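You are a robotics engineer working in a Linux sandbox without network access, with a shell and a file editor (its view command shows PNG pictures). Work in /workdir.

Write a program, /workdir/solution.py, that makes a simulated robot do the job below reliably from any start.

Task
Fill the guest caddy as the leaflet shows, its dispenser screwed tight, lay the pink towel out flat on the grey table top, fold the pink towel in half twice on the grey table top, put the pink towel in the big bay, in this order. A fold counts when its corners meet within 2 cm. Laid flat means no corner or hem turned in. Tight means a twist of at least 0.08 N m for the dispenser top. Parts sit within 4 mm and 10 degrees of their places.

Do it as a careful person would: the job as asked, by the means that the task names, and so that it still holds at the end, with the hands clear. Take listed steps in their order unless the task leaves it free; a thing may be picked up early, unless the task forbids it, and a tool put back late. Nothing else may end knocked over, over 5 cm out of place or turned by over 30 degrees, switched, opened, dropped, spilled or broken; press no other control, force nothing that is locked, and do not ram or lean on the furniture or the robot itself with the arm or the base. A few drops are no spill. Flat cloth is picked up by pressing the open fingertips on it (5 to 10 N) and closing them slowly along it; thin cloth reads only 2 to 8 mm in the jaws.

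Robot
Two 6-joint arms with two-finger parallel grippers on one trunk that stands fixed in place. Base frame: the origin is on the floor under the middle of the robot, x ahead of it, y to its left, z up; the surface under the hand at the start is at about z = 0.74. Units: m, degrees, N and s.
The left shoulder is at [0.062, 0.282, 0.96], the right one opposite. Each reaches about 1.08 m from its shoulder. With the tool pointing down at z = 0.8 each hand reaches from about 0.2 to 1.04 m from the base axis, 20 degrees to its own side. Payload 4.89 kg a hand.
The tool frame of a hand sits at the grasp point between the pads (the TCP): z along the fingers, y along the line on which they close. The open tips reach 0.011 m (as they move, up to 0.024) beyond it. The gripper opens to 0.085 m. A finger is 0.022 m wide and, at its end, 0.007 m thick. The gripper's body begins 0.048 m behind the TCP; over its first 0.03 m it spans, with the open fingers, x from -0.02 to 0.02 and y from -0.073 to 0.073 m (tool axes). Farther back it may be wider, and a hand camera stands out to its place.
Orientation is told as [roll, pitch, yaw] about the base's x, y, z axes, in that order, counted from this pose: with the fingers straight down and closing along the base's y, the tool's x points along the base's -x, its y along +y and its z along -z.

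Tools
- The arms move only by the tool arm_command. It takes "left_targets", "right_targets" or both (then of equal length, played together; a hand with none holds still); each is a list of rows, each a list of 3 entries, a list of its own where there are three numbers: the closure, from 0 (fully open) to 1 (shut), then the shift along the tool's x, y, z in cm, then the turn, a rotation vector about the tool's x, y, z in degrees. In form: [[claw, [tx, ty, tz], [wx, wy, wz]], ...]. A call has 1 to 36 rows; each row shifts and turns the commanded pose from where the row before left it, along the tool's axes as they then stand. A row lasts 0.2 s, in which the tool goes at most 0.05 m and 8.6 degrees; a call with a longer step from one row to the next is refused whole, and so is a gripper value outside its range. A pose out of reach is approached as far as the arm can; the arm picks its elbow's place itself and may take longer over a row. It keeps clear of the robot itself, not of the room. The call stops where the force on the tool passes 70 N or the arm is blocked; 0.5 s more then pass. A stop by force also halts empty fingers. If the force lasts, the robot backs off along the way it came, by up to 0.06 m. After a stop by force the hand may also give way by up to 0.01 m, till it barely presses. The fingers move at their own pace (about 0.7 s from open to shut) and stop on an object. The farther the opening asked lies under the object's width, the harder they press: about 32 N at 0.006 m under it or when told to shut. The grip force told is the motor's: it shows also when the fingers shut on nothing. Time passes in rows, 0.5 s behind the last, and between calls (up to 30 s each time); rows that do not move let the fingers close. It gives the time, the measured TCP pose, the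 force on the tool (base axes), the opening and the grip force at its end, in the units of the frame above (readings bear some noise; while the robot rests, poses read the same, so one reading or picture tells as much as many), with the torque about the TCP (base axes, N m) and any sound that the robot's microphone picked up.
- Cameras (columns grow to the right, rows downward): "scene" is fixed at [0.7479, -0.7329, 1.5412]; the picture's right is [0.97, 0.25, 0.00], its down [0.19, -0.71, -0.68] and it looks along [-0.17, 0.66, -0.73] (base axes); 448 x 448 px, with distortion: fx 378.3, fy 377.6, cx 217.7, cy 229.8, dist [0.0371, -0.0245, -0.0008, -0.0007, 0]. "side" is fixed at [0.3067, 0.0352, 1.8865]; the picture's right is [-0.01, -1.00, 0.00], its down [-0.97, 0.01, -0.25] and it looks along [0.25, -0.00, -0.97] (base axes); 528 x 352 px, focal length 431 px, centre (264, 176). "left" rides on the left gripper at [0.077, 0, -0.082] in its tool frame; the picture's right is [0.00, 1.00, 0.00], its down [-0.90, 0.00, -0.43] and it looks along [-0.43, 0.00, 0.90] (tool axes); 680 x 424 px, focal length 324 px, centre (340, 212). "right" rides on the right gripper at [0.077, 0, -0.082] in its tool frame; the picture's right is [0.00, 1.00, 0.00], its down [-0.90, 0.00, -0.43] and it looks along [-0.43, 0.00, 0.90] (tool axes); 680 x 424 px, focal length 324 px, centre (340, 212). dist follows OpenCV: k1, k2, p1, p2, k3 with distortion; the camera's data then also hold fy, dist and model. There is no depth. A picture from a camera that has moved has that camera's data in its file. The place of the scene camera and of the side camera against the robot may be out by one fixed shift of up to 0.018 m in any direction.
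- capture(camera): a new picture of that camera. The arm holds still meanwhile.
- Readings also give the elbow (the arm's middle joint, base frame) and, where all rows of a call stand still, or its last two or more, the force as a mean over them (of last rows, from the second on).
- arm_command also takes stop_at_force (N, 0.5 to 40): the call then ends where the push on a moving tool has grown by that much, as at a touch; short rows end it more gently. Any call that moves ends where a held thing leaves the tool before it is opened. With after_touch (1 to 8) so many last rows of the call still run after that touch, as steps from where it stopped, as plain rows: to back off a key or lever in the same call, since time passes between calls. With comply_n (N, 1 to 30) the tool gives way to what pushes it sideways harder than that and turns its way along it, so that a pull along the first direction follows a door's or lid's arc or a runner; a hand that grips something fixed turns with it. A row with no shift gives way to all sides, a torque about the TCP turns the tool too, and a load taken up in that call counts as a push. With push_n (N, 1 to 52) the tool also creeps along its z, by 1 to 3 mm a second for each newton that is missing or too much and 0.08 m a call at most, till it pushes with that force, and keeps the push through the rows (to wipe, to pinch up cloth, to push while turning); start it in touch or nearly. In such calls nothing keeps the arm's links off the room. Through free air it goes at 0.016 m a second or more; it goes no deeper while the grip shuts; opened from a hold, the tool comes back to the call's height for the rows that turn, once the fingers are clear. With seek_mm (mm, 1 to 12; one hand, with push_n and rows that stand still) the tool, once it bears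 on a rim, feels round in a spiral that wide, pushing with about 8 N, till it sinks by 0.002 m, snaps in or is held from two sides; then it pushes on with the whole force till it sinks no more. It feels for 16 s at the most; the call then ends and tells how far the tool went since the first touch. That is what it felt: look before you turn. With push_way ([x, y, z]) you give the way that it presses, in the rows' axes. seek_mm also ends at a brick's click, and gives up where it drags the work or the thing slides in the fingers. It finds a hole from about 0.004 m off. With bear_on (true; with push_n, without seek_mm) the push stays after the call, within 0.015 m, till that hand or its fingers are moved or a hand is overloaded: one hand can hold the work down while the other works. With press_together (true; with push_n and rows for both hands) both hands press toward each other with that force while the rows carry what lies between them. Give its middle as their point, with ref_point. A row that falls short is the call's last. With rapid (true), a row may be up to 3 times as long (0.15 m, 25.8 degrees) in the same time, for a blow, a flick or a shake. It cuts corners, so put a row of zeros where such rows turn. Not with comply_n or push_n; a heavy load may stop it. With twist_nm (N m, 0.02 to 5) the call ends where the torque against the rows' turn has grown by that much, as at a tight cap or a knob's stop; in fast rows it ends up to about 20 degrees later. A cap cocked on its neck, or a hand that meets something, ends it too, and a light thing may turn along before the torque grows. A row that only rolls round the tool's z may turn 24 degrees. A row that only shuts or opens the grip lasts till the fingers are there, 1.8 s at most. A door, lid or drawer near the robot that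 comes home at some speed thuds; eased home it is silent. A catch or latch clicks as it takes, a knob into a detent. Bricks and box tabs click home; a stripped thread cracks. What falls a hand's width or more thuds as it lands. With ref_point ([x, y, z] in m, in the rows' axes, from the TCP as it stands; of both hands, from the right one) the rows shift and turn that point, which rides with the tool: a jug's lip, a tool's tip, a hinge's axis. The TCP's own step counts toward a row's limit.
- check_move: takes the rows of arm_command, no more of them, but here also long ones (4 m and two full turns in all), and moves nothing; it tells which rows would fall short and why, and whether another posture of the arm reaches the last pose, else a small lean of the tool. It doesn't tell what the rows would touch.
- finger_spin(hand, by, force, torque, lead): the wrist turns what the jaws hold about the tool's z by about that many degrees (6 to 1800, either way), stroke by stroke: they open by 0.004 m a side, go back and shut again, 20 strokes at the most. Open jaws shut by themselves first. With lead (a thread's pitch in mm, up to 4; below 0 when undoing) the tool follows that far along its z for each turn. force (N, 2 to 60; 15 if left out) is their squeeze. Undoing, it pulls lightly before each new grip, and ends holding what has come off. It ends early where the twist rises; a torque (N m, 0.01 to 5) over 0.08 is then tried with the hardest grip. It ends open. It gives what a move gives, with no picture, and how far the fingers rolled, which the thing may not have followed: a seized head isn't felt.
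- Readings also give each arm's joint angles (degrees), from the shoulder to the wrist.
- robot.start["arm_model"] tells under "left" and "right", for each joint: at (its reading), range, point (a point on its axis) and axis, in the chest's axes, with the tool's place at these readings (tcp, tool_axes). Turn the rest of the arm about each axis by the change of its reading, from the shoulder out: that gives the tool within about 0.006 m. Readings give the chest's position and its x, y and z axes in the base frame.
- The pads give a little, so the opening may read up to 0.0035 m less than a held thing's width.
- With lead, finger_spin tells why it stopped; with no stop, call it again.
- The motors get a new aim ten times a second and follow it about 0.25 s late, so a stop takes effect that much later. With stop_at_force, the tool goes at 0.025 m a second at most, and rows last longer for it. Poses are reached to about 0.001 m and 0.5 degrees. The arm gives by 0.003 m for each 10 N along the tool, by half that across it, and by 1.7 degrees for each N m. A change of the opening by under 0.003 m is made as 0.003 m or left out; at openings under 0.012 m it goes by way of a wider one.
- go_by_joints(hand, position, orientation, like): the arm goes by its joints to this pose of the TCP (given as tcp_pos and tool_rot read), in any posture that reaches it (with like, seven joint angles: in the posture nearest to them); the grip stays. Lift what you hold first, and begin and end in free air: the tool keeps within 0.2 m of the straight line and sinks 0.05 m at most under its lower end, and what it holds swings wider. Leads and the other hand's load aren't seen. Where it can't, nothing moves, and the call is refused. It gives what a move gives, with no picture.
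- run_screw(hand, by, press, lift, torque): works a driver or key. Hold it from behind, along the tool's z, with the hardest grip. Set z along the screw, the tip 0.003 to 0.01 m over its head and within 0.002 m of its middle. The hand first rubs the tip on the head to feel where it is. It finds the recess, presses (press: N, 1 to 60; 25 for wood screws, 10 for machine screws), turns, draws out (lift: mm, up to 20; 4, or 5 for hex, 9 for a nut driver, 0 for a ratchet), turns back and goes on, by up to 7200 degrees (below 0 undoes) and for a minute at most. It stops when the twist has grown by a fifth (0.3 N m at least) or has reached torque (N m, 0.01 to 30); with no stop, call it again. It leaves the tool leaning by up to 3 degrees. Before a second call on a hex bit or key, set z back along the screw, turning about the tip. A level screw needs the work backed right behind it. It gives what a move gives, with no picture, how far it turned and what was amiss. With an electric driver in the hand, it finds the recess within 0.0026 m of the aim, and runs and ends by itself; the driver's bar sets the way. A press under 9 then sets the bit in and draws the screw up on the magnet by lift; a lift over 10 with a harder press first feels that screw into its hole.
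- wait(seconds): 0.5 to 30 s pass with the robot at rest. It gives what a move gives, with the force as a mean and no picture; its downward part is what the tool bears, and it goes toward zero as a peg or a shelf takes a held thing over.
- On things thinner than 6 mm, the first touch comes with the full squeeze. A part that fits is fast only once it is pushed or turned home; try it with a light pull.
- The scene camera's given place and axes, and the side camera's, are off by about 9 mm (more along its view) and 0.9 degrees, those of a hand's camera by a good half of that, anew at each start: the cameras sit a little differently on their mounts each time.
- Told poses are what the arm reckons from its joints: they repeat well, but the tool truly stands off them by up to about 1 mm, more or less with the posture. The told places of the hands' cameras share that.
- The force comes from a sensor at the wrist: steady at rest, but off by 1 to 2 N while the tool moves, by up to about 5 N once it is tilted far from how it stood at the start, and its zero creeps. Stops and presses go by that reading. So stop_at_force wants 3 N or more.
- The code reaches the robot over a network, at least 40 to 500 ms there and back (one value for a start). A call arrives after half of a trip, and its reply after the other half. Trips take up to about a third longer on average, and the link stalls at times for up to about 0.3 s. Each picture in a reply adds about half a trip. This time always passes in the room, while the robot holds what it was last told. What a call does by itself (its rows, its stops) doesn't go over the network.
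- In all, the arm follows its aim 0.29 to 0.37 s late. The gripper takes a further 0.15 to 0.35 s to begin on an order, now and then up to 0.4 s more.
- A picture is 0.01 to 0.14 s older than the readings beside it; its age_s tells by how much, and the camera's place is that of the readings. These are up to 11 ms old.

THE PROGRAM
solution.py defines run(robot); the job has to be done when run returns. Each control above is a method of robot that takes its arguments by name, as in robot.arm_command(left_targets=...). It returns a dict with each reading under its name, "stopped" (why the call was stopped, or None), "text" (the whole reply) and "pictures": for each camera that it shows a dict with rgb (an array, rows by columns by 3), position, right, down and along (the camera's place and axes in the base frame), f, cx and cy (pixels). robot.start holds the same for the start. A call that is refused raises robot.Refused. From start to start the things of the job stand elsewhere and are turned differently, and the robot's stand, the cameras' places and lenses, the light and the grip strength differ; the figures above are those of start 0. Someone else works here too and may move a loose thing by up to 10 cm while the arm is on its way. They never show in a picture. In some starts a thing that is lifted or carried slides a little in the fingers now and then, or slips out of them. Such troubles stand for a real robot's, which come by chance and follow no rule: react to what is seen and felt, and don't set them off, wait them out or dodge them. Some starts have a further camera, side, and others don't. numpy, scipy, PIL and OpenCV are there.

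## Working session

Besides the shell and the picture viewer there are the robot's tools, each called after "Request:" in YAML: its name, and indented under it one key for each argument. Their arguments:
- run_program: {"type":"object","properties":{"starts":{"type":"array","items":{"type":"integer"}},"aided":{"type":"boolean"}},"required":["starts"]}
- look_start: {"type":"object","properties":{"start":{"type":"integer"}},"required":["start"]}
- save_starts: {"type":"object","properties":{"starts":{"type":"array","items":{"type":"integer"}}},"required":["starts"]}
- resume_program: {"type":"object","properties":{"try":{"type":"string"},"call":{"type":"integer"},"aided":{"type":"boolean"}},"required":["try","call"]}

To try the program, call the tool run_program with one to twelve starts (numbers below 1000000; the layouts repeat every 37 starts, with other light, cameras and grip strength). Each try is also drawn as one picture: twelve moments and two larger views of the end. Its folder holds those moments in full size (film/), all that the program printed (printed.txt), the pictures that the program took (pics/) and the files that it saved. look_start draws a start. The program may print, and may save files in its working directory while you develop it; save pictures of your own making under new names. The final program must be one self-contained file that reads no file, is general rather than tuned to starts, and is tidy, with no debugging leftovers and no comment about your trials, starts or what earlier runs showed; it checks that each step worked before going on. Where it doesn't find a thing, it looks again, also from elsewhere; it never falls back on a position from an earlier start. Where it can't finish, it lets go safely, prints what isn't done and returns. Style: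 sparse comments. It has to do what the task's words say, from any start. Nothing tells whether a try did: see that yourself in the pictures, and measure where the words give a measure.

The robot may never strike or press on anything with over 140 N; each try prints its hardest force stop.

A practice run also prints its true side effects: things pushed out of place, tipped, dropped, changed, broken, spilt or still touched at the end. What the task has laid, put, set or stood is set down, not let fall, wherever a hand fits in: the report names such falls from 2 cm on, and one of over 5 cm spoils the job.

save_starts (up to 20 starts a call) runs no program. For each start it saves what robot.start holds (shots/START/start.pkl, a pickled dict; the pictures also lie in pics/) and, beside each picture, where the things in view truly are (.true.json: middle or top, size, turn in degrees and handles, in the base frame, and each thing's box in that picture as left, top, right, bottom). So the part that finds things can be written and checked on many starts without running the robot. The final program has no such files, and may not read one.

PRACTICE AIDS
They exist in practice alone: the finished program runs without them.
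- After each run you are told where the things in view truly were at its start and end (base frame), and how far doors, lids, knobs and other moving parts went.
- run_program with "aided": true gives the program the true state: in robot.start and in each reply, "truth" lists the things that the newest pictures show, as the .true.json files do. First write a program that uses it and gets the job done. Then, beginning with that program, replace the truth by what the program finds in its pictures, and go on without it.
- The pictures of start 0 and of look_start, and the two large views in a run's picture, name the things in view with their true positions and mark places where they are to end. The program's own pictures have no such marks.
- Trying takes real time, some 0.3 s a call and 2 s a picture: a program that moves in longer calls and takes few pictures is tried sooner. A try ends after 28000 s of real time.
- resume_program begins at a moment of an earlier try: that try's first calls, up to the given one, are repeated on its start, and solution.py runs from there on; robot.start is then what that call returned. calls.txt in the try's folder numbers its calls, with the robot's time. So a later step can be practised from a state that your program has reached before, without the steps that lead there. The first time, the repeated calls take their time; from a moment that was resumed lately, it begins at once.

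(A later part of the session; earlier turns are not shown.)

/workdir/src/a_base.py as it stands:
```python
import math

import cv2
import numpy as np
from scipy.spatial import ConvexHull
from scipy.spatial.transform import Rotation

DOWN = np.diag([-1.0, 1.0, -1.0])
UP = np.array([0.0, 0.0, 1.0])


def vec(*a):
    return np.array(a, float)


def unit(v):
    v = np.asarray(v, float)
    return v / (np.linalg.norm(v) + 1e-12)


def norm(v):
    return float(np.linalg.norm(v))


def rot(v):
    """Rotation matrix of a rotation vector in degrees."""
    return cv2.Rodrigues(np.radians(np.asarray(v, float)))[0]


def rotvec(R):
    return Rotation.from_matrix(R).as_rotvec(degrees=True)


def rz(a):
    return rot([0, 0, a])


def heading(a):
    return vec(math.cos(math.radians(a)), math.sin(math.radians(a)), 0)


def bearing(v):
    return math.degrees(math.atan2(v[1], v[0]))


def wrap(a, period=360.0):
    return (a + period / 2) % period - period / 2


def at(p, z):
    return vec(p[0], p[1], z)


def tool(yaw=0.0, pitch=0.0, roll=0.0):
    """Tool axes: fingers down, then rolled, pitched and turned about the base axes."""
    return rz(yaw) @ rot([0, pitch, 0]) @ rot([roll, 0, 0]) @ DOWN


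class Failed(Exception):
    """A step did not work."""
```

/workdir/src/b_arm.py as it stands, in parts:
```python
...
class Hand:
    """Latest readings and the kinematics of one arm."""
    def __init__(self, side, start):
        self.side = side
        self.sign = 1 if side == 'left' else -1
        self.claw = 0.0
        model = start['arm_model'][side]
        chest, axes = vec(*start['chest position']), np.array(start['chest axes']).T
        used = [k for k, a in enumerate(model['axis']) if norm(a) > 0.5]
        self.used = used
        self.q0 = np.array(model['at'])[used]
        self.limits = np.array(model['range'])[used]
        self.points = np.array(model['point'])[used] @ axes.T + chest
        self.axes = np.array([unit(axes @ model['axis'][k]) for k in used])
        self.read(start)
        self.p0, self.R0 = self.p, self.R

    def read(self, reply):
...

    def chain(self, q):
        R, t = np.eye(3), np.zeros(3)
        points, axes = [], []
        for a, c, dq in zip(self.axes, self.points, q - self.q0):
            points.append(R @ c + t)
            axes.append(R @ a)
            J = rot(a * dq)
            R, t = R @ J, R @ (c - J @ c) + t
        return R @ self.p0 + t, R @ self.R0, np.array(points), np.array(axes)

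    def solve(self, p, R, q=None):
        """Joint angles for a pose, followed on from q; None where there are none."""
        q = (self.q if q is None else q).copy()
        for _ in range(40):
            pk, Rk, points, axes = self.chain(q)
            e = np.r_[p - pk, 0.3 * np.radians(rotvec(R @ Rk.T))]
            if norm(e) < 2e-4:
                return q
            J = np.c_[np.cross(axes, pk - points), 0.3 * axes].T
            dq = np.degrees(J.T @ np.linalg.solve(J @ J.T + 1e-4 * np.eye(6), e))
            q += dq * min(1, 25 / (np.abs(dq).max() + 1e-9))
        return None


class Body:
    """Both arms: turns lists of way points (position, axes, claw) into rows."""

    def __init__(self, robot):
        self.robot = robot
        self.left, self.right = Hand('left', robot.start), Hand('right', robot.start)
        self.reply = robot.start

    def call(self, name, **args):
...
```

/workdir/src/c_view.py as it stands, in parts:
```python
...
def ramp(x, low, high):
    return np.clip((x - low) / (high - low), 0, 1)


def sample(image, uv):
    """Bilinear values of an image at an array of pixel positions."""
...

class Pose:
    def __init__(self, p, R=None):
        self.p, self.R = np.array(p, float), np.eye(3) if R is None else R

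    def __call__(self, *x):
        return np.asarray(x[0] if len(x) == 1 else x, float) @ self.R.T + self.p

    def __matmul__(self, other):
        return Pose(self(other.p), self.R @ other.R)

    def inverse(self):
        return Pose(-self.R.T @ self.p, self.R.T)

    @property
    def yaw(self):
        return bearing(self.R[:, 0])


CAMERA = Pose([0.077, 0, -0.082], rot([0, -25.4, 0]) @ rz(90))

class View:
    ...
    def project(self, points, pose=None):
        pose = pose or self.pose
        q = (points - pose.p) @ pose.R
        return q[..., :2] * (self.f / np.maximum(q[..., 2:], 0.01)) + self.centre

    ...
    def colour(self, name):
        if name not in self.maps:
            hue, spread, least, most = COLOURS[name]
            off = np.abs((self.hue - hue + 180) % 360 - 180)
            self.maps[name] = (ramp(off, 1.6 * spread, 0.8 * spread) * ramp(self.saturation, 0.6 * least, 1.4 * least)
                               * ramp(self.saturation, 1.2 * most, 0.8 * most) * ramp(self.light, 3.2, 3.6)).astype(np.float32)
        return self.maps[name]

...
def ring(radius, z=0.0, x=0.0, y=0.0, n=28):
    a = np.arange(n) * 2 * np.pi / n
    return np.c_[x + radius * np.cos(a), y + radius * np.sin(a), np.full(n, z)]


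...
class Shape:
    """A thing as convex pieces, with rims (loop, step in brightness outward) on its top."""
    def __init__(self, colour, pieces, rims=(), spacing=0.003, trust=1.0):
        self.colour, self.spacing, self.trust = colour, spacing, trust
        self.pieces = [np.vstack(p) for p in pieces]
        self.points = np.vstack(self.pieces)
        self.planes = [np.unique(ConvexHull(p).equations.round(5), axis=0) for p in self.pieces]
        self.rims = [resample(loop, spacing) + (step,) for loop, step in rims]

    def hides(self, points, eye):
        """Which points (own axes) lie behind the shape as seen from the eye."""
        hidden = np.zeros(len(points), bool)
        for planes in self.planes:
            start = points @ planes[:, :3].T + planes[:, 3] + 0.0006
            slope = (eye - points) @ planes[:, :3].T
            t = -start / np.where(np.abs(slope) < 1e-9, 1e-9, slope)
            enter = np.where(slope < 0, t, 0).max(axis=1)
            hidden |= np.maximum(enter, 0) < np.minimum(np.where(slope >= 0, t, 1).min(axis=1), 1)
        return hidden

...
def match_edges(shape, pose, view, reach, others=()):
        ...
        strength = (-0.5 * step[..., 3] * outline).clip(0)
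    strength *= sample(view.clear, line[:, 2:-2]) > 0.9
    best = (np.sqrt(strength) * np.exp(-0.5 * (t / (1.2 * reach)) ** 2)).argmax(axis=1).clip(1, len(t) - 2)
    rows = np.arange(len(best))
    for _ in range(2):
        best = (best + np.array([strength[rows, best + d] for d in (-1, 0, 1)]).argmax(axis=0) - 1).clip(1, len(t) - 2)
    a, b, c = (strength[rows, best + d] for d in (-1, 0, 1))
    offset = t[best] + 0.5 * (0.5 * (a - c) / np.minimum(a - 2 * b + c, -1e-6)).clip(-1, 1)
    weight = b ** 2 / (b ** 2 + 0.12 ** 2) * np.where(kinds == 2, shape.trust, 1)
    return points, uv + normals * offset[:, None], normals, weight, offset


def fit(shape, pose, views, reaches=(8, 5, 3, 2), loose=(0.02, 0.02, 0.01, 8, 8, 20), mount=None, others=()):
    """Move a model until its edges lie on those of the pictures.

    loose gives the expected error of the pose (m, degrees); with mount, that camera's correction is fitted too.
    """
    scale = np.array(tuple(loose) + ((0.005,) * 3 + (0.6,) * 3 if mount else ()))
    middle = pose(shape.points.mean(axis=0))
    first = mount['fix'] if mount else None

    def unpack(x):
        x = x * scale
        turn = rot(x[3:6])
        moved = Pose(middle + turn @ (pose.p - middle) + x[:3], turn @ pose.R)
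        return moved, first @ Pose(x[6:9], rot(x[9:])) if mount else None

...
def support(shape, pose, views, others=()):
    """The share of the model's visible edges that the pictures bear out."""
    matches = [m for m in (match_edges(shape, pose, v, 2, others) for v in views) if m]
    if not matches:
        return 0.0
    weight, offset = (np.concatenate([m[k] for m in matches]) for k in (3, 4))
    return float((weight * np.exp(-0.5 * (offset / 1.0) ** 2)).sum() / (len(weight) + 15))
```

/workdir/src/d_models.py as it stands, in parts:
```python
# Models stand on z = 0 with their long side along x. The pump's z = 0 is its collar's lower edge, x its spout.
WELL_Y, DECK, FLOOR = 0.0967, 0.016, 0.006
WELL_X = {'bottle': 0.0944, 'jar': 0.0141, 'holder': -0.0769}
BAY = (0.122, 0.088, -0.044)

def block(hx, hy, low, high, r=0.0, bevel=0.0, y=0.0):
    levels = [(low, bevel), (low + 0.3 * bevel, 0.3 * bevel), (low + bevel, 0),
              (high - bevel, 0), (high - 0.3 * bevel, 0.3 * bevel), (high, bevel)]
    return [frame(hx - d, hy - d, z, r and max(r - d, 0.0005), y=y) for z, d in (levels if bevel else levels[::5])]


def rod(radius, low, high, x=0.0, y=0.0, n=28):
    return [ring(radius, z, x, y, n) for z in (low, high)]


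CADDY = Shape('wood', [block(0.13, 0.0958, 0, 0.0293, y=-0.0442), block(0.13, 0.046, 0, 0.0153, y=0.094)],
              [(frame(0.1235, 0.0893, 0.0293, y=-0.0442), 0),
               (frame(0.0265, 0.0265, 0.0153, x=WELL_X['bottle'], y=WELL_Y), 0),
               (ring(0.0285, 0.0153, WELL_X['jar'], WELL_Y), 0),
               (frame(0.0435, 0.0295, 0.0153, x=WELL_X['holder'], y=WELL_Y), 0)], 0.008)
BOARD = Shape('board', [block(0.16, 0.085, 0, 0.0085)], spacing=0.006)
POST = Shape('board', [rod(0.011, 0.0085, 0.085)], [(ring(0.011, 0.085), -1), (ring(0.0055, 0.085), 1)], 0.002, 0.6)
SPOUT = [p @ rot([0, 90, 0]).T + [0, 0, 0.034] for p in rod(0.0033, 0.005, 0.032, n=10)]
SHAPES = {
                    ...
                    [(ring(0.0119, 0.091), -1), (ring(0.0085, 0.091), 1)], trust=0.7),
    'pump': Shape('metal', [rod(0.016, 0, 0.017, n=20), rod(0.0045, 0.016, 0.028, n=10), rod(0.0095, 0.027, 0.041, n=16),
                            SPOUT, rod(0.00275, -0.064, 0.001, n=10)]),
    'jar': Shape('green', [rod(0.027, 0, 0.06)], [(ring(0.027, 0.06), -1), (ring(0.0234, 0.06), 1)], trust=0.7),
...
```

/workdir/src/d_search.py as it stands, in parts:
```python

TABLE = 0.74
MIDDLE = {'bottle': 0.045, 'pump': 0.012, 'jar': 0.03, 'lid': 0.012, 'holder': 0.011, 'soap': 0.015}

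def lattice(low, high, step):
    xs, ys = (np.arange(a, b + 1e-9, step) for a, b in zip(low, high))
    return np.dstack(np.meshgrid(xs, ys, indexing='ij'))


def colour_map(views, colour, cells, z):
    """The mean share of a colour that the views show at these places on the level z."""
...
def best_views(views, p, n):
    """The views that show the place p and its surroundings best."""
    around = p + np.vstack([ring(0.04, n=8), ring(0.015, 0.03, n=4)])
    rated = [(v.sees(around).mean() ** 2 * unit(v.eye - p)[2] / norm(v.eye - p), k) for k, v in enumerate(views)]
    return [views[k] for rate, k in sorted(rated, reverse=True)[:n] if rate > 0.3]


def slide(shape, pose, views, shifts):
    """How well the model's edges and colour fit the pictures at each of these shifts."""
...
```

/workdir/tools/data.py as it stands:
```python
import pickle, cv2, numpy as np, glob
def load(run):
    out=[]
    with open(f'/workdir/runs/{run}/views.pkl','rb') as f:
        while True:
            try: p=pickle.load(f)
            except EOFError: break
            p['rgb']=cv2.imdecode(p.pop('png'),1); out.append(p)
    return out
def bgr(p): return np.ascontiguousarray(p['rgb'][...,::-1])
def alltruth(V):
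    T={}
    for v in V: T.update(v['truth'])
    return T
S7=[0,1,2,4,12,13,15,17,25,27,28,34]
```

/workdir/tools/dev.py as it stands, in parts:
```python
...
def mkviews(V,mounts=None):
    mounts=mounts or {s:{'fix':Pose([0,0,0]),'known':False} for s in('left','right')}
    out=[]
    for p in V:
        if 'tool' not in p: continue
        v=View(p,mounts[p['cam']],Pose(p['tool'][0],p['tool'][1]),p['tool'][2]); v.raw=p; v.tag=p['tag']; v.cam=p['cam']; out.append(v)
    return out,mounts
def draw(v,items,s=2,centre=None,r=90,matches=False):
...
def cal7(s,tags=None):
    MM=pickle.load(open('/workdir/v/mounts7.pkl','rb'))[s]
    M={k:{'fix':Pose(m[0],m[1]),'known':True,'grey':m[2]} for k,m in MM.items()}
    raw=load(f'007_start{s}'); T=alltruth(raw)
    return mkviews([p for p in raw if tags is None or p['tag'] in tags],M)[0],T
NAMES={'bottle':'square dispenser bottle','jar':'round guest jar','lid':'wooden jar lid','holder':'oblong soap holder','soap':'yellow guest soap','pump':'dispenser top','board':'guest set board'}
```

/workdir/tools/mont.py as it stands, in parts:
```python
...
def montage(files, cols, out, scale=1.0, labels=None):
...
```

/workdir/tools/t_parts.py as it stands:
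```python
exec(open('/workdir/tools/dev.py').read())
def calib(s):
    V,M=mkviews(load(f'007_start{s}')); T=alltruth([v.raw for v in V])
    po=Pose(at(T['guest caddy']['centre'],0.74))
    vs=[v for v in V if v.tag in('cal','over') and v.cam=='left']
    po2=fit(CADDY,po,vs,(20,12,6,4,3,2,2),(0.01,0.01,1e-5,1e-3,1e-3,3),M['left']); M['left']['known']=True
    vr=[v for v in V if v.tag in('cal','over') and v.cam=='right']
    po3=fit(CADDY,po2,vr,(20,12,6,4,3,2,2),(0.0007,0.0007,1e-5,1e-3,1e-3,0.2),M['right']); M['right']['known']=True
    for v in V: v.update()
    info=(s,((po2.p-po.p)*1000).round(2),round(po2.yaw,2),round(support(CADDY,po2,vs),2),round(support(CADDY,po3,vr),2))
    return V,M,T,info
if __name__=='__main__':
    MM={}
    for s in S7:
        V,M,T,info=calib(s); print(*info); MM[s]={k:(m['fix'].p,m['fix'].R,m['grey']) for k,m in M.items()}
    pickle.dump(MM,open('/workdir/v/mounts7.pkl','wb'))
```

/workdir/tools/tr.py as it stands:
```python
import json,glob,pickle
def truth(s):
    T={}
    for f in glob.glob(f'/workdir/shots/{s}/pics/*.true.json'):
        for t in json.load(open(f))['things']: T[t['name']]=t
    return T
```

View /workdir/v/a.png

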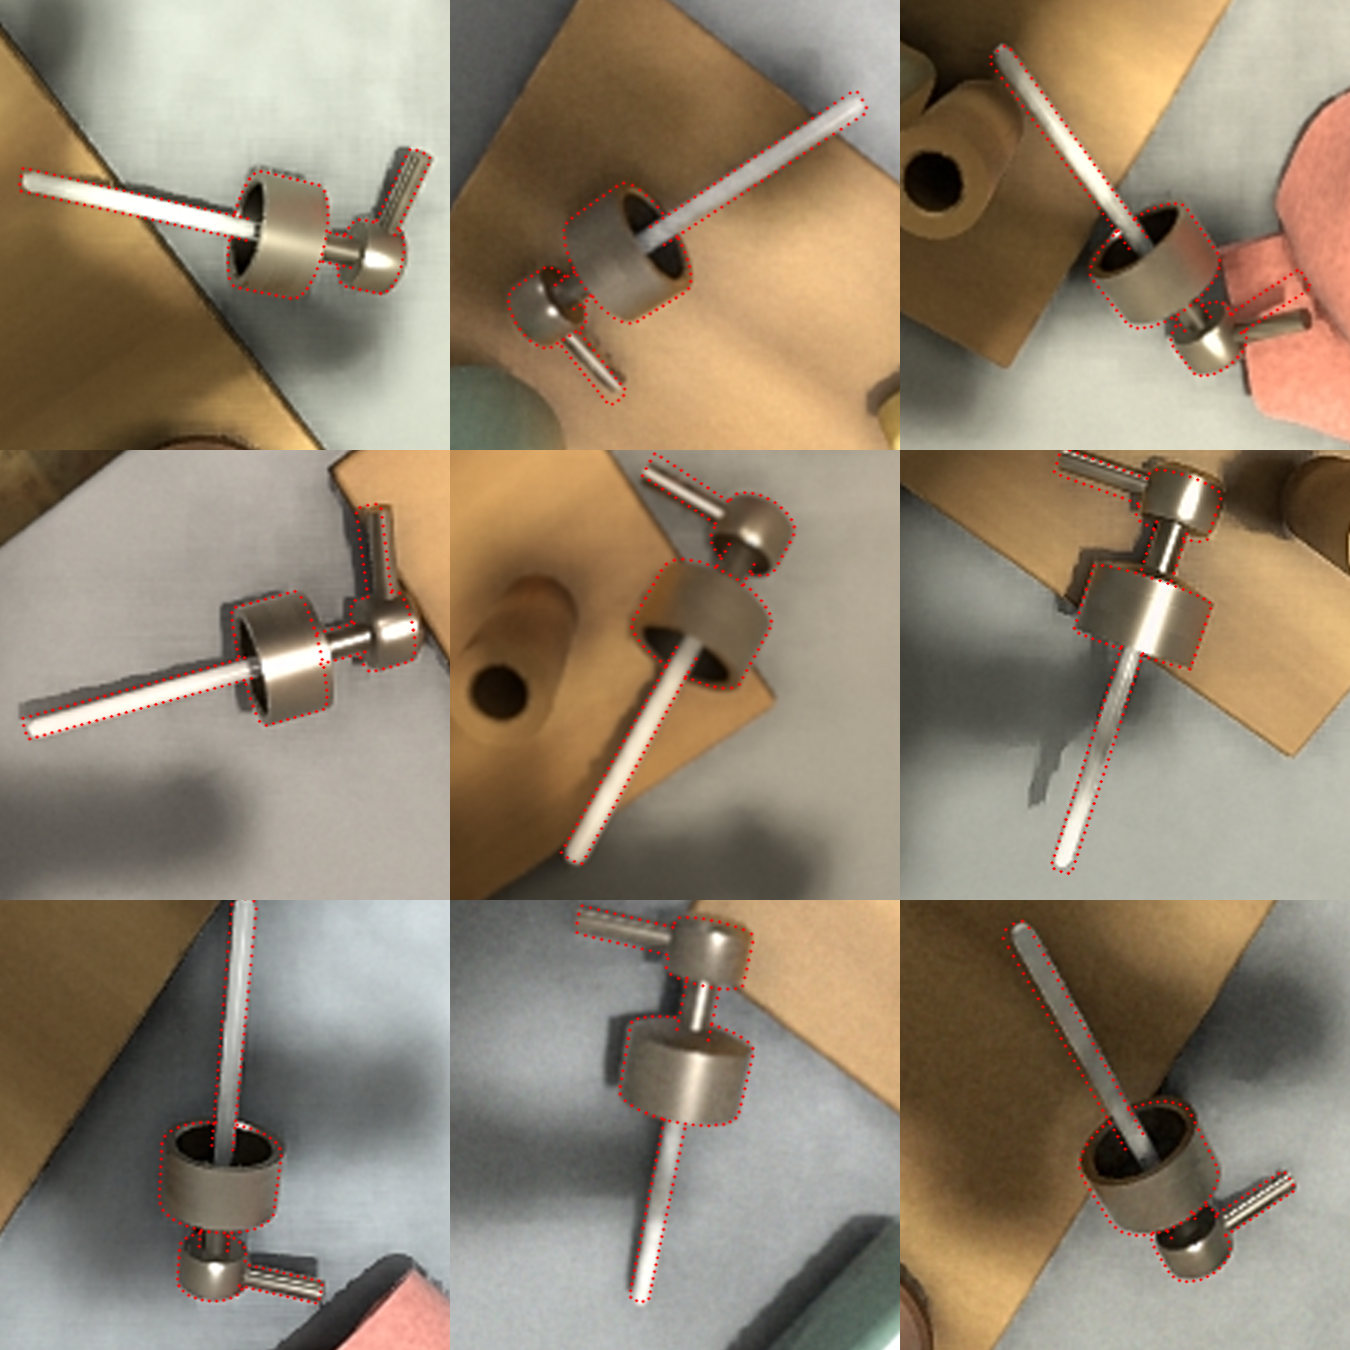

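```bash
cd /workdir; python - <<'E'
s=open('src/d_models.py').read()
s=s.replace("[0, 0, 0.034] for p in rod(0.0033, 0.005, 0.032, n=10)]","[0, 0, 0.0377] for p in rod(0.0031, 0.005, 0.032, n=10)]")
s=s.replace("""[rod(0.016, 0, 0.017, n=20), rod(0.0045, 0.016, 0.028, n=10), rod(0.0095, 0.027, 0.041, n=16),
                            SPOUT, rod(0.00275, -0.064, 0.001, n=10)]""","""[rod(0.0159, 0, 0.0167, n=20), rod(0.0041, 0.016, 0.032, n=10), rod(0.0096, 0.0315, 0.0428, n=16),
                            SPOUT, rod(0.0028, -0.0607, 0.001, n=10)], spacing=0.0025""")
open('src/d_models.py','w').write(s)
E
cat > tools/t_p.py <<'E'
exec(open('/workdir/tools/dev.py').read())
np.set_printoptions(suppress=True,precision=1,linewidth=170)
def make(d): return Shape('metal',[[np.array([(d[0],s*d[3],0.001),(d[1],s*d[3],d[2]),(d[0]+0.001,s*d[3],0.0),(d[1]+0.001,s*d[3],d[2]-0.001)]) for s in(-1,1)]],spacing=0.01)
d=[-0.0965,0.03,0.265,0.21]; ims=[]
for s in (0,12):
    V,T=cal7(s,['over','obl']); t=T['caddy leaflet']; po=Pose(at(t['centre'],0.74),rz(t['yaw']+90))
    for v in V[2:5]: ims.append(draw(v,[(make(d),po)],1))
montage(ims,2,'v/a.png')
# post
out=[]
for s in S7:
    V,T=cal7(s,['over','sur','obl']); V=[v for v in V if v.cam=='right']; t=T['guest set board']
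    po=fit(BOARD,Pose(at(t['centre'],0.74),rz(wrap(t['yaw']+90,180))),V,(6,4,3,2),(0.005,0.005,1e-5,1e-3,1e-3,2))
    sh=lattice((-.03,-.03),(.03,.03),0.002).reshape(-1,2)@np.eye(2,3); p0=Pose(po(0.11,0.04,0)); vs=best_views(V,p0(0,0,.06),4)
    sc=slide(POST,p0,vs,sh); p1=fit(POST,Pose(p0.p+sh[sc.argmax()]),vs,(4,3,2),(0.005,0.005,0.003,1e-3,1e-3,1e-3))
    print(s,(po.p-t['centre'])[:2]*1000,round(po.yaw,1),round(support(BOARD,po,V),2),'post',po.inverse()(p1.p)*1000,round(support(POST,p1,vs),2))
E
python tools/t_p.py
```

```text
0 [0.3 0. ] 0.1 0.74 post [100.3  45.5   0.3] 0.58
1 [-0.7  0.5] 0.0 0.76 post [100.1  45.1   0.7] 0.48
2 [-0.3 -0.3] 3.8 0.68 post [100.2  45.5   0.9] 0.56
4 [0.5 0.7] 1.5 0.71 post [99.7 45.2  1. ] 0.59
12 [0.5 0. ] 0.5 0.66 post [100.6  45.    1.2] 0.5
13 [-0.9  0.8] 0.0 0.7 post [100.3  45.3  -0.1] 0.56
15 [-0.1 -0.9] -2.1 0.74 post [99.8 45.5  1. ] 0.6
17 [ 0.1 -0.3] -0.0 0.73 post [100.2  44.6   1. ] 0.5
25 [0.3 0.4] 2.2 0.73 post [99.8 45.3  1.3] 0.56
27 [ 0.4 -0.4] 2.8 0.69 post [100.3  45.7   0.7] 0.52
28 [ 0.5 -0.2] 0.0 0.71 post [100.3  45.3   0.5] 0.5
34 [-0.3  0.4] 0.9 0.74 post [100.2  45.7   0.4] 0.59
```

View /workdir/v/a.png

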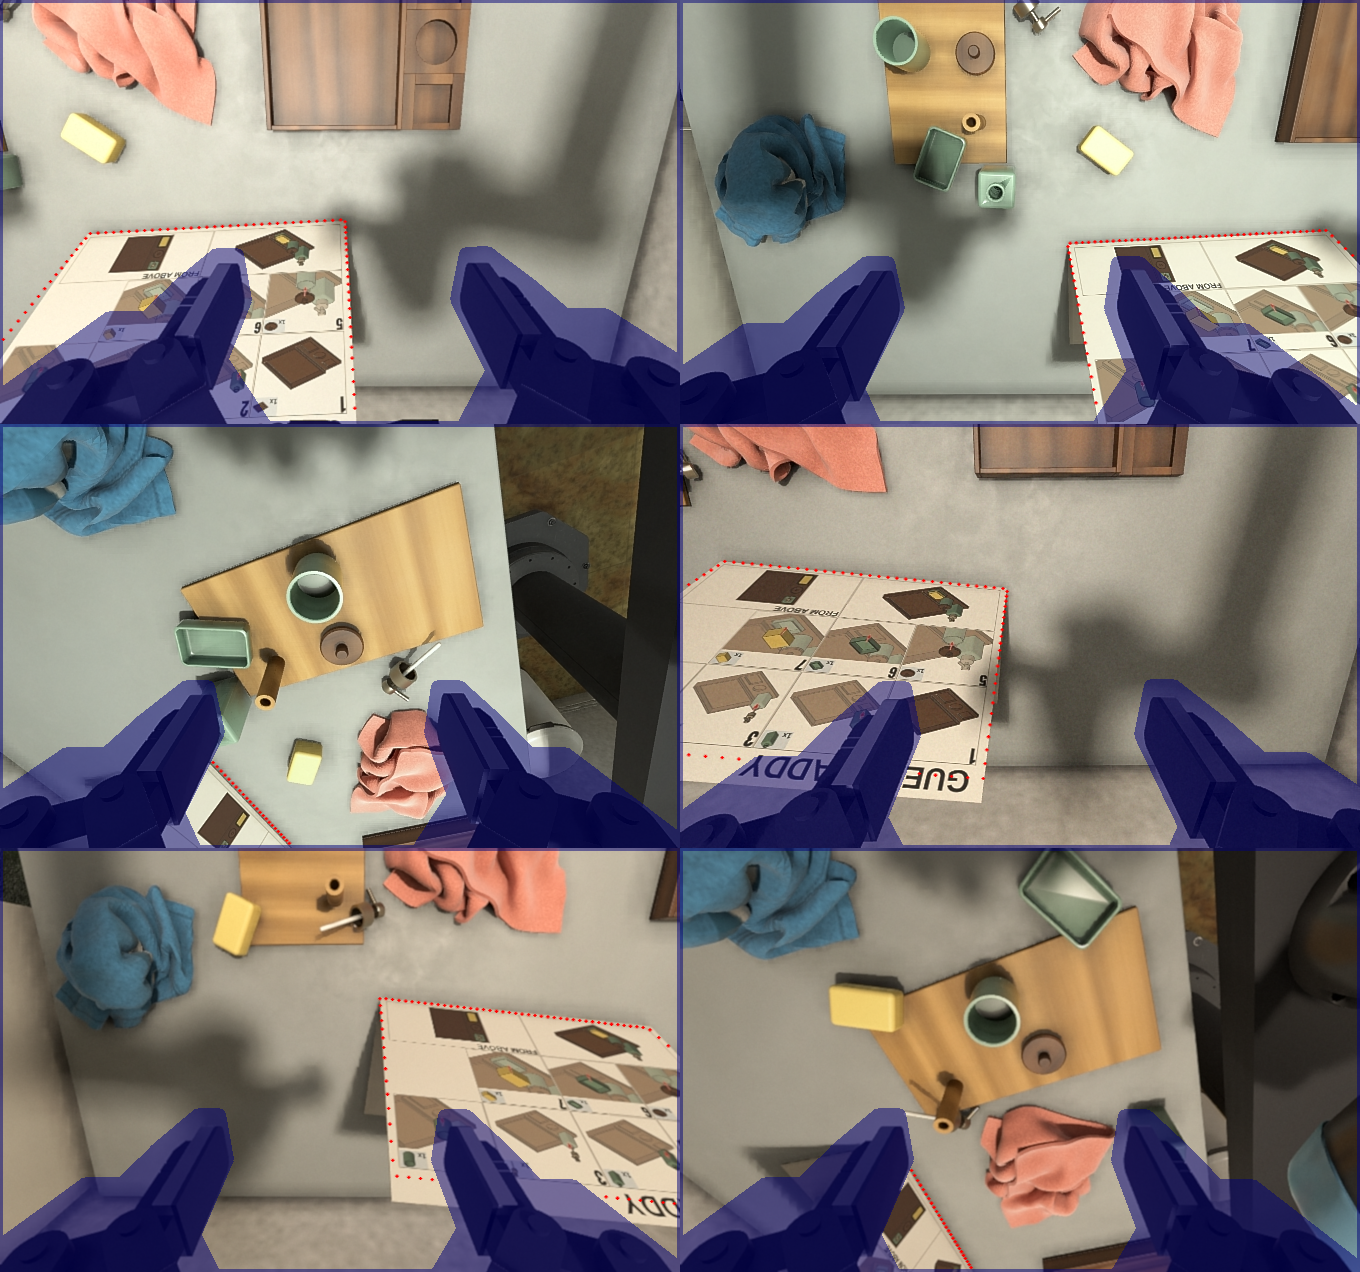

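```bash
cd /workdir; cat > tools/t_p.py <<'E'
exec(open('/workdir/tools/dev.py').read())
from tr import truth
np.set_printoptions(suppress=True,precision=3,linewidth=170)
st=pickle.load(open('shots/0/start.pkl','rb'))
for side in('left','right'):
    h=Hand(side,st); print(h.q0,h.q,'\n',h.limits.T,'\n',np.c_[h.points,h.axes])
print([ (k,v) for k,v in st.items() if 'allow' in k])
out=[]
for s in range(37):
    T=truth(s)
    for n,nn in NAMES.items():
        if nn in T and n!='board':
            c=vec(*T[nn]['centre']); out.append((round(norm(c[:2]-[0.06,-0.42]),3),s,n,c))
out.sort(key=lambda x:x[0]); print(*out[:10],sep='\n'); print(*out[-3:],sep='\n')
P=np.array([[pickle.load(open(f'shots/{s}/start.pkl','rb'))[k+'_tcp_pos'] for k in('left','right')] for s in range(37)]); print(P.min(0),P.max(0))
E
python tools/t_p.py; grep -h "STOP" runs/00[67]*/log.txt | cut -c1-330 | head -5
```

```text
[ -1.07   7.65  99.9  107.54  89.97  -0.93] [ -1.1   7.7  99.9 107.5  90.   -0.9] 
 [[-170.  -95.    2.  -66. -170. -175.]
 [ 170.  112.  164.  273.  170.  175.]] 
 [[ 0.06   0.42   0.96   0.     0.    -1.   ]
 [ 0.063  0.282  0.96  -0.019  1.     0.   ]
 [ 0.117  0.414  1.381 -0.019  1.     0.   ]
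 [ 0.49   0.421  1.263  0.019 -1.     0.   ]
 [ 0.493  0.294  1.263  1.     0.019 -0.   ]
 [ 0.593  0.296  1.163  0.     0.     1.   ]]
[  0.6   11.43  89.93 101.38  89.99   0.6 ] [  0.6  11.4  89.9 101.4  90.    0.6] 
 [[-170.  -95.    2.  -66. -170. -175.]
 [ 170.  112.  164.  273.  170.  175.]] 
 [[ 0.06  -0.42   0.96   0.     0.     1.   ]
 [ 0.059 -0.282  0.96  -0.011  1.     0.   ]
 [ 0.144 -0.412  1.377 -0.011  1.     0.   ]
 [ 0.528 -0.408  1.299  0.011 -1.     0.   ]
 [ 0.527 -0.281  1.299 -1.    -0.011 -0.   ]
 [ 0.627 -0.28   1.199  0.     0.    -1.   ]]
[]
(0.24, 31, 'holder', array([ 0.298, -0.45 ,  0.76 ]))
(0.247, 28, 'holder', array([ 0.285, -0.523,  0.76 ]))
(0.253, 3, 'holder', array([ 0.301, -0.343,  0.76 ]))
(0.261, 12, 'holder', array([ 0.301, -0.519,  0.757]))
(0.268, 4, 'pump', array([ 0.297, -0.545,  0.762]))
(0.271, 28, 'soap', array([ 0.322, -0.35 ,  0.761]))
(0.276, 26, 'bottle', array([ 0.329, -0.481,  0.794]))
(0.277, 23, 'holder', array([ 0.334, -0.38 ,  0.76 ]))
(0.279, 35, 'soap', array([ 0.326, -0.335,  0.76 ]))
(0.28, 13, 'holder', array([ 0.323, -0.515,  0.756]))
(0.685, 2, 'soap', array([ 0.744, -0.453,  0.762]))
(0.732, 15, 'bottle', array([ 0.774, -0.26 ,  0.765]))
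(0.737, 33, 'holder', array([ 0.793, -0.347,  0.757]))
[[ 0.496  0.198  0.985]
 [ 0.409 -0.611  0.992]] [[ 0.717  0.505  1.082]
 [ 0.678 -0.08   1.086]]
```

```bash
cd /workdir; ls runs/005_start0 runs/005_start0/film | head -30; python - <<'E'
import cv2,glob,numpy as np
f=sorted(glob.glob('runs/005_start0/film/*'))
ims=[cv2.imread(x) for x in f]; print([i.shape for i in ims][:3])
import sys; sys.path.insert(0,'tools'); from mont import montage
montage([ims[3],ims[7]],2,'v/a.png',1.2)
E
```

```text
runs/005_start0:
calls.txt
film
film.png
pics
printed.txt
solution.py

runs/005_start0/film:
00_0s.png
01_5s.png
02_12s.png
03_18s.png
04_24s.png
05_29s.png
06_29s.png
07_36s.png
08_43s.png
09_48s.png
10_49s.png
11_52s.png
[(400, 640, 3), (400, 640, 3), (400, 640, 3)]
```

View /workdir/v/a.png

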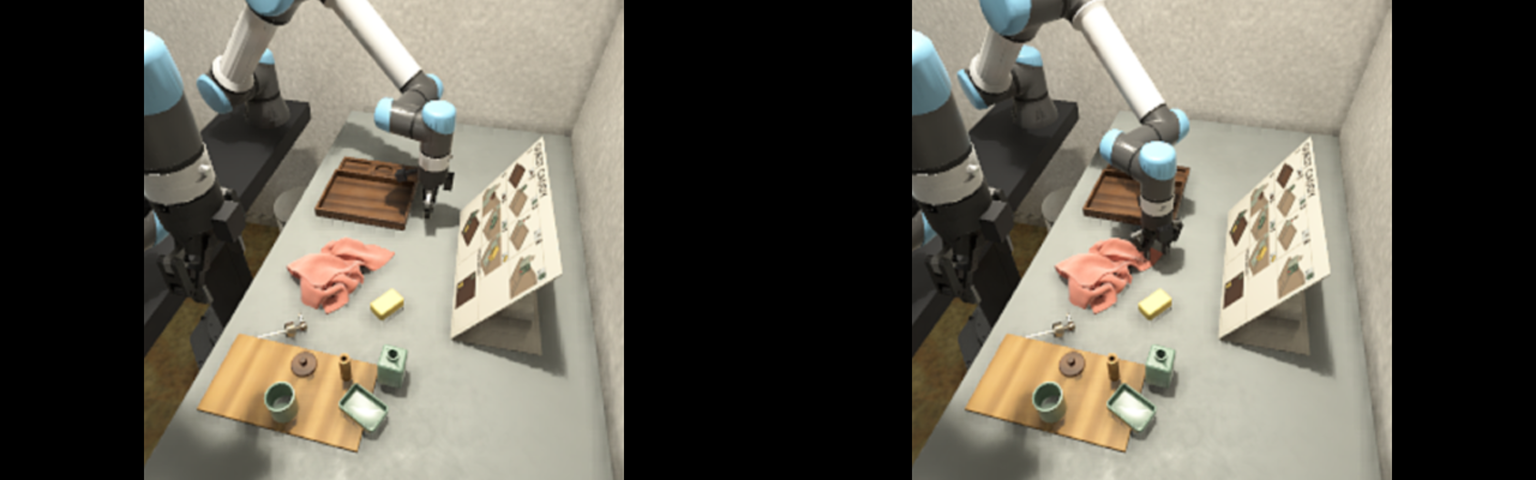

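```bash
cd /workdir; mkdir -p old; cp -r src old/src_1; rm src/base0.py src/x_arm0.py
python - <<'E'
s=open('src/a_base.py').read()
s=s.replace('''class Failed''','''def yaw_of(R):
    """The yaw of tool axes, whichever way they lean."""
    return math.degrees(math.atan2(-R[1, 0] - R[0, 1], R[1, 1] - R[0, 0]))


def angle(a, b):
    return math.degrees(math.acos(np.clip(unit(a) @ unit(b), -1, 1)))


class Pose:
    def __init__(self, p, R=None):
        self.p, self.R = np.array(p, float), np.eye(3) if R is None else R

    def __call__(self, *x):
        return np.asarray(x[0] if len(x) == 1 else x, float) @ self.R.T + self.p

    def __matmul__(self, other):
        return Pose(self(other.p), self.R @ other.R)

    def __add__(self, shift):
        return Pose(self.p + shift, self.R)

    def inverse(self):
        return Pose(-self.R.T @ self.p, self.R.T)

    @property
    def yaw(self):
        return bearing(self.R[:, 0])

    @property
    def tilt(self):
        return angle(self.R[:, 2], UP)


class Failed''')
s=s.replace("UP = np.array([0.0, 0.0, 1.0])","UP = np.array([0.0, 0.0, 1.0])\nTABLE = 0.74")
open('src/a_base.py','w').write(s)
s=open('src/c_view.py').read()
a=s.index("class Pose:"); b=s.index("CAMERA = ")
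s=s[:a]+s[b:]
s=s.replace('''def fit(shape, pose, views, reaches=(8, 5, 3, 2), loose=(0.02, 0.02, 0.01, 8, 8, 20), mount=None, others=()):''','''def fit(shape, pose, views, reaches, loose, others=(), axes=np.eye(3), mount=None):''')
s=s.replace("loose gives the expected error of the pose (m, degrees); with mount, that camera's correction is fitted too.","loose is the pose's expected error along and about the axes; with mount, that camera's place is fitted too.")
s=s.replace("""        turn = rot(x[3:6])
        moved = Pose(middle + turn @ (pose.p - middle) + x[:3], turn @ pose.R)""","""        turn = rot(axes @ x[3:6])
        moved = Pose(middle + turn @ (pose.p - middle) + axes @ x[:3], turn @ pose.R)""")
s=s.replace("""    weight = b ** 2 / (b ** 2 + 0.12 ** 2) * np.where(kinds == 2, shape.trust, 1)
    return points, uv + normals * offset[:, None], normals, weight, offset""","""    trust = np.where(kinds == 2, shape.trust, 1)
    return points, uv + normals * offset[:, None], normals, b ** 2 / (b ** 2 + 0.12 ** 2) * trust, offset, trust""")
s=s.replace("""    weight, offset = (np.concatenate([m[k] for m in matches]) for k in (3, 4))
    return float((weight * np.exp(-0.5 * (offset / 1.0) ** 2)).sum() / (len(weight) + 15))""","""    weight, offset, trust = (np.concatenate([m[k] for m in matches]) for k in (3, 4, 5))
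    return float((weight * np.exp(-0.5 * offset ** 2)).sum() / (trust.sum() + 8))""")
s=s.replace('''    def hides(self, points, eye):''','''    def distance(self, points):
        """About how near the nearest of these points (own axes) comes."""
        near = points[((points > self.low - 0.03) & (points < self.high + 0.03)).all(axis=1)]
        if not len(near):
            return 0.03
        return min((near @ planes[:, :3].T + planes[:, 3]).max(axis=1).min() for planes in self.planes)

    def hides(self, points, eye):''')
s=s.replace("""        self.planes = [np""","""        self.low, self.high = self.points.min(axis=0), self.points.max(axis=0)
        self.middle = self.points.mean(axis=0)
        self.planes = [np""")
s=s.replace("middle = pose(shape.points.mean(axis=0))","middle = pose(shape.middle)")
open('src/c_view.py','w').write(s)
s=open('src/b_arm.py').read()
s=s.replace('''    def chain(self, q):''','''    @property
    def pose(self):
        return Pose(self.p, self.R)

    def chain(self, q):''')
s=s.replace("        self.claw = 0.0\n","        self.claw, self.held = 0.0, None\n        self.mount = {'fix': Pose([0, 0, 0]), 'known': False}\n")
a=s.index("    def solve("); b=s.index("class Body")
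s=s[:a]+'''    def swing(self, p):
        return bearing(p - self.points[0]) - bearing(self.p0 - self.points[0])

    def reaches(self, pose):
        """Whether the arm takes this pose with ease, its wrist clear of the table and of its own base."""
        q = self.q0.copy()
        swing = self.swing(pose(0, 0, -0.24))
        q[0] += swing * self.axes[0, 2]
        q[5] += wrap(yaw_of(pose.R) - yaw_of(self.R0) - swing - self.q0[5] * -self.axes[5, 2]) * self.axes[5, 2] - self.q0[5]
        for _ in range(25):
            p, R, points, axes = self.chain(q)
            e = np.r_[pose.p - p, 0.3 * np.radians(rotvec(pose.R @ R.T))]
            if norm(e) < 1e-3:
                return bool((q > self.limits[:, 0] + 6).all() and (q < self.limits[:, 1] - 6).all() and q[2] > 20
                            and abs(q[4] - 90) < 68 and points[3, 2] > TABLE + 0.09)
            J = np.c_[np.cross(axes, p - points), 0.3 * axes].T
            dq = np.degrees(J.T @ np.linalg.solve(J @ J.T + 1e-4 * np.eye(6), e))
            q += dq * min(1, 25 / (np.abs(dq).max() + 1e-9))
        return False


'''+s[b:]
s=s.replace("""        q[5] += wrap(yaw_of(pose.R) - yaw_of(self.R0) - swing - self.q0[5] * -self.axes[5, 2]) * self.axes[5, 2] - self.q0[5]
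""","""        q[5] = wrap(q[5] + (yaw_of(pose.R) - yaw_of(self.R0) - swing) * self.axes[5, 2])
""")
open('src/b_arm.py','w').write(s)
s=open('src/d_models.py').read()
s=s.replace("BOARD = Shape(","""WALLS = Shape('wood', [block(0.13, 0.046, 0, 0.0153, y=0.094), block(0.13, 0.14, 0, FLOOR)]
              + [block(0.13, 0.0035, 0, 0.0293, y=y) for y in (-0.1365, 0.0481)]
              + [[p + (x, 0, 0) for p in block(0.0035, 0.0958, 0, 0.0293, y=-0.0442)] for x in (-0.1265, 0.1265)])
EASEL = Shape('metal', [[np.array([(x, y, z) for y in (-0.21, 0.21) for x, z in ((0, 0), (0.153, 0.265), (0.2, 0))])]])
BOARD = Shape(""")
s=s.replace("""POST = Shape('board', [rod(0.011, 0.0085, 0.085)], [(ring(0.011, 0.085), -1), (ring(0.0055, 0.085), 1)], 0.002, 0.6)""","""POST = Shape('board', [rod(0.011, 0, 0.085, 0.1, 0.045, 12)])""")
s=s.replace("WELL_Y, DECK, FLOOR = 0.0967, 0.016, 0.006","WELL_Y, FLOOR = 0.0967, 0.006")
s=s.replace("BAY = (0.122, 0.088, -0.044)","BAY_Y = -0.0442")
open('src/d_models.py','w').write(s)
s=open('src/d_search.py').read()
s=s.replace("TABLE = 0.74\n","")
s=s.replace("middle = pose(shape.points.mean(axis=0))","middle = pose(shape.middle)")
s+='''

def find_slab(views, shape, low, high):
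    """The rough pose of the caddy or the board, from its colour."""
    cells = lattice(low, high, 0.005)
    share = colour_map(views, shape.colour, cells, TABLE + 0.7 * shape.high[2])
    best = (0.3, None)
    for yaw in range(-24, 25, 3):
        beyond = (np.abs(lattice((-0.22, -0.22), (0.22, 0.22), 0.005) @ rz(yaw)[:2, :2]) - shape.high[:2]).max(axis=2)
        inside, outside = (beyond < 0) & (beyond > -0.05), (beyond > 0) & (beyond < 0.025)
        heat = cv2.filter2D(share, -1, inside / inside.sum() - outside / outside.sum(), borderType=cv2.BORDER_CONSTANT)
        if heat.max() > best[0]:
            best = (heat.max(), Pose(at(cells[np.unravel_index(heat.argmax(), heat.shape)], TABLE), rz(yaw)))
    return best[1]


def find_leaflet(views, low, high):
    """The middle of the leaflet's foot, from the bright margin along its foot and sides."""
    feet = lattice(low, high, 0.006).reshape(-1, 2) @ np.eye(2, 3) + TABLE * UP
    slope = vec(0.5, 0, 0.866)
    edge = [(vec(0, y, 0), slope * 0.005, vec(-0.006, 0, 0)) for y in np.linspace(-0.19, 0.19, 12)]
    edge += [(slope * d + (0, s * 0.21, 0), vec(0, -s * 0.005, 0), vec(0, s * 0.007, 0))
             for s in (-1, 1) for d in (0.02, 0.05, 0.08, 0.11)]
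    pairs = np.array([(p + inward, p + outward) for p, inward, outward in edge])
    best = (0.25, None)
    for yaw in np.arange(-21, 22, 3):
        total, count = 0, 8
        for v in views:
            uv = v.project(feet[:, None, None] + pairs @ rz(yaw).T)
            light, seen = sample(v.light, uv), sample(v.clear, uv).min(axis=2)
            pale = sample(v.saturation, uv[:, :, 0]) < 0.15
            total = total + (seen * pale * ramp(light[..., 0] - light[..., 1], 0.02, 0.15)).sum(axis=1)
            count = count + 0.5 * seen.sum(axis=1) + 3
        scores = total / count
        if scores.max() > best[0]:
            best = (scores.max(), Pose(feet[scores.argmax()], rz(yaw)))
    return best[1]
'''
open('src/d_search.py','w').write(s)
E
sed -i "s/,M\['left'\])/,mount=M['left'])/; s/,M\['right'\])/,mount=M['right'])/" tools/t_parts.py
cat > tools/t_p.py <<'E'
exec(open('/workdir/tools/dev.py').read())
np.set_printoptions(suppress=True,precision=1,linewidth=170)
for s in S7:
    raw=load(f'007_start{s}'); T=alltruth(raw); V,M=mkviews([p for p in raw if p['tag'] in('over','cal','sur')])
    t0=time.time()
    c=find_slab(V[:1],CADDY,(0.15,-0.1),(0.85,0.55)); b=find_slab(V[1:2],BOARD,(0.15,-0.75),(0.85,-0.1)); t1=time.time()
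    V,T=cal7(s,['over','cal','sur']); t2=time.time()
    l=find_leaflet([V[0],V[1],V[4],V[5]],c.p[:2]+(0.14,-0.42),c.p[:2]+(0.36,-0.14)); t=T['caddy leaflet']
    print(s,c and (c.p-T['guest caddy']['centre'])[:2]*1000,c.yaw,b and ((b.p-T['guest set board']['centre'])[:2]*1000,round(wrap(b.yaw-T['guest set board']['yaw'],90))),l and ((l(0.0965,0,0)-t['centre'])[:2]*1000,round(wrap(l.yaw-t['yaw']-90))),round(t1-t0,2),round(time.time()-t2,2))
E
python tools/t_p.py
```

```text
0 [5. 5.] 0.0 (array([5., 0.]), 0) (array([7.4, 2.1]), 0) 0.13 0.54
1 [ 0. -5.] 0.0 (array([ 0., 10.]), 0) (array([3.5, 0. ]), 0) 0.12 0.53
2 [0. 5.] 0.0 (array([2., 6.]), -1) (array([ 4.2, -5. ]), -1) 0.12 0.53
4 [ 5. 10.] 0.0 (array([4., 5.]), -1) (array([ 6.4, -3.1]), -1) 0.08 0.4
12 [0. 0.] 0.0 (array([6., 2.]), 0) (array([5. , 3.9]), 0) 0.09 0.39
13 [ 0. 10.] 0.0 (array([10.,  0.]), 0) (array([1.2, 4. ]), 0) 0.08 0.37
15 [0. 0.] 0.0 (array([-3., -6.]), -1) (array([5. , 1.9]), 0) 0.11 0.41
17 [5. 5.] 0.0 (array([ 0., -5.]), 0) (array([10. ,  2.9]), -1) 0.14 0.4
25 [-5. -5.] 0.0 (array([-1., -7.]), 1) (array([6.4, 1.1]), 0) 0.09 0.51
27 [0. 5.] 0.0 (array([-5., -2.]), 0) (array([ 5. , -3.1]), 0) 0.11 0.55
28 [ 0. -5.] 0.0 (array([10.,  0.]), 0) (array([5.8, 8.2]), 0) 0.14 0.38
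34 [5. 0.] 0.0 (array([3., 9.]), -1) (array([5. , 3.9]), -1) 0.11 0.38
```

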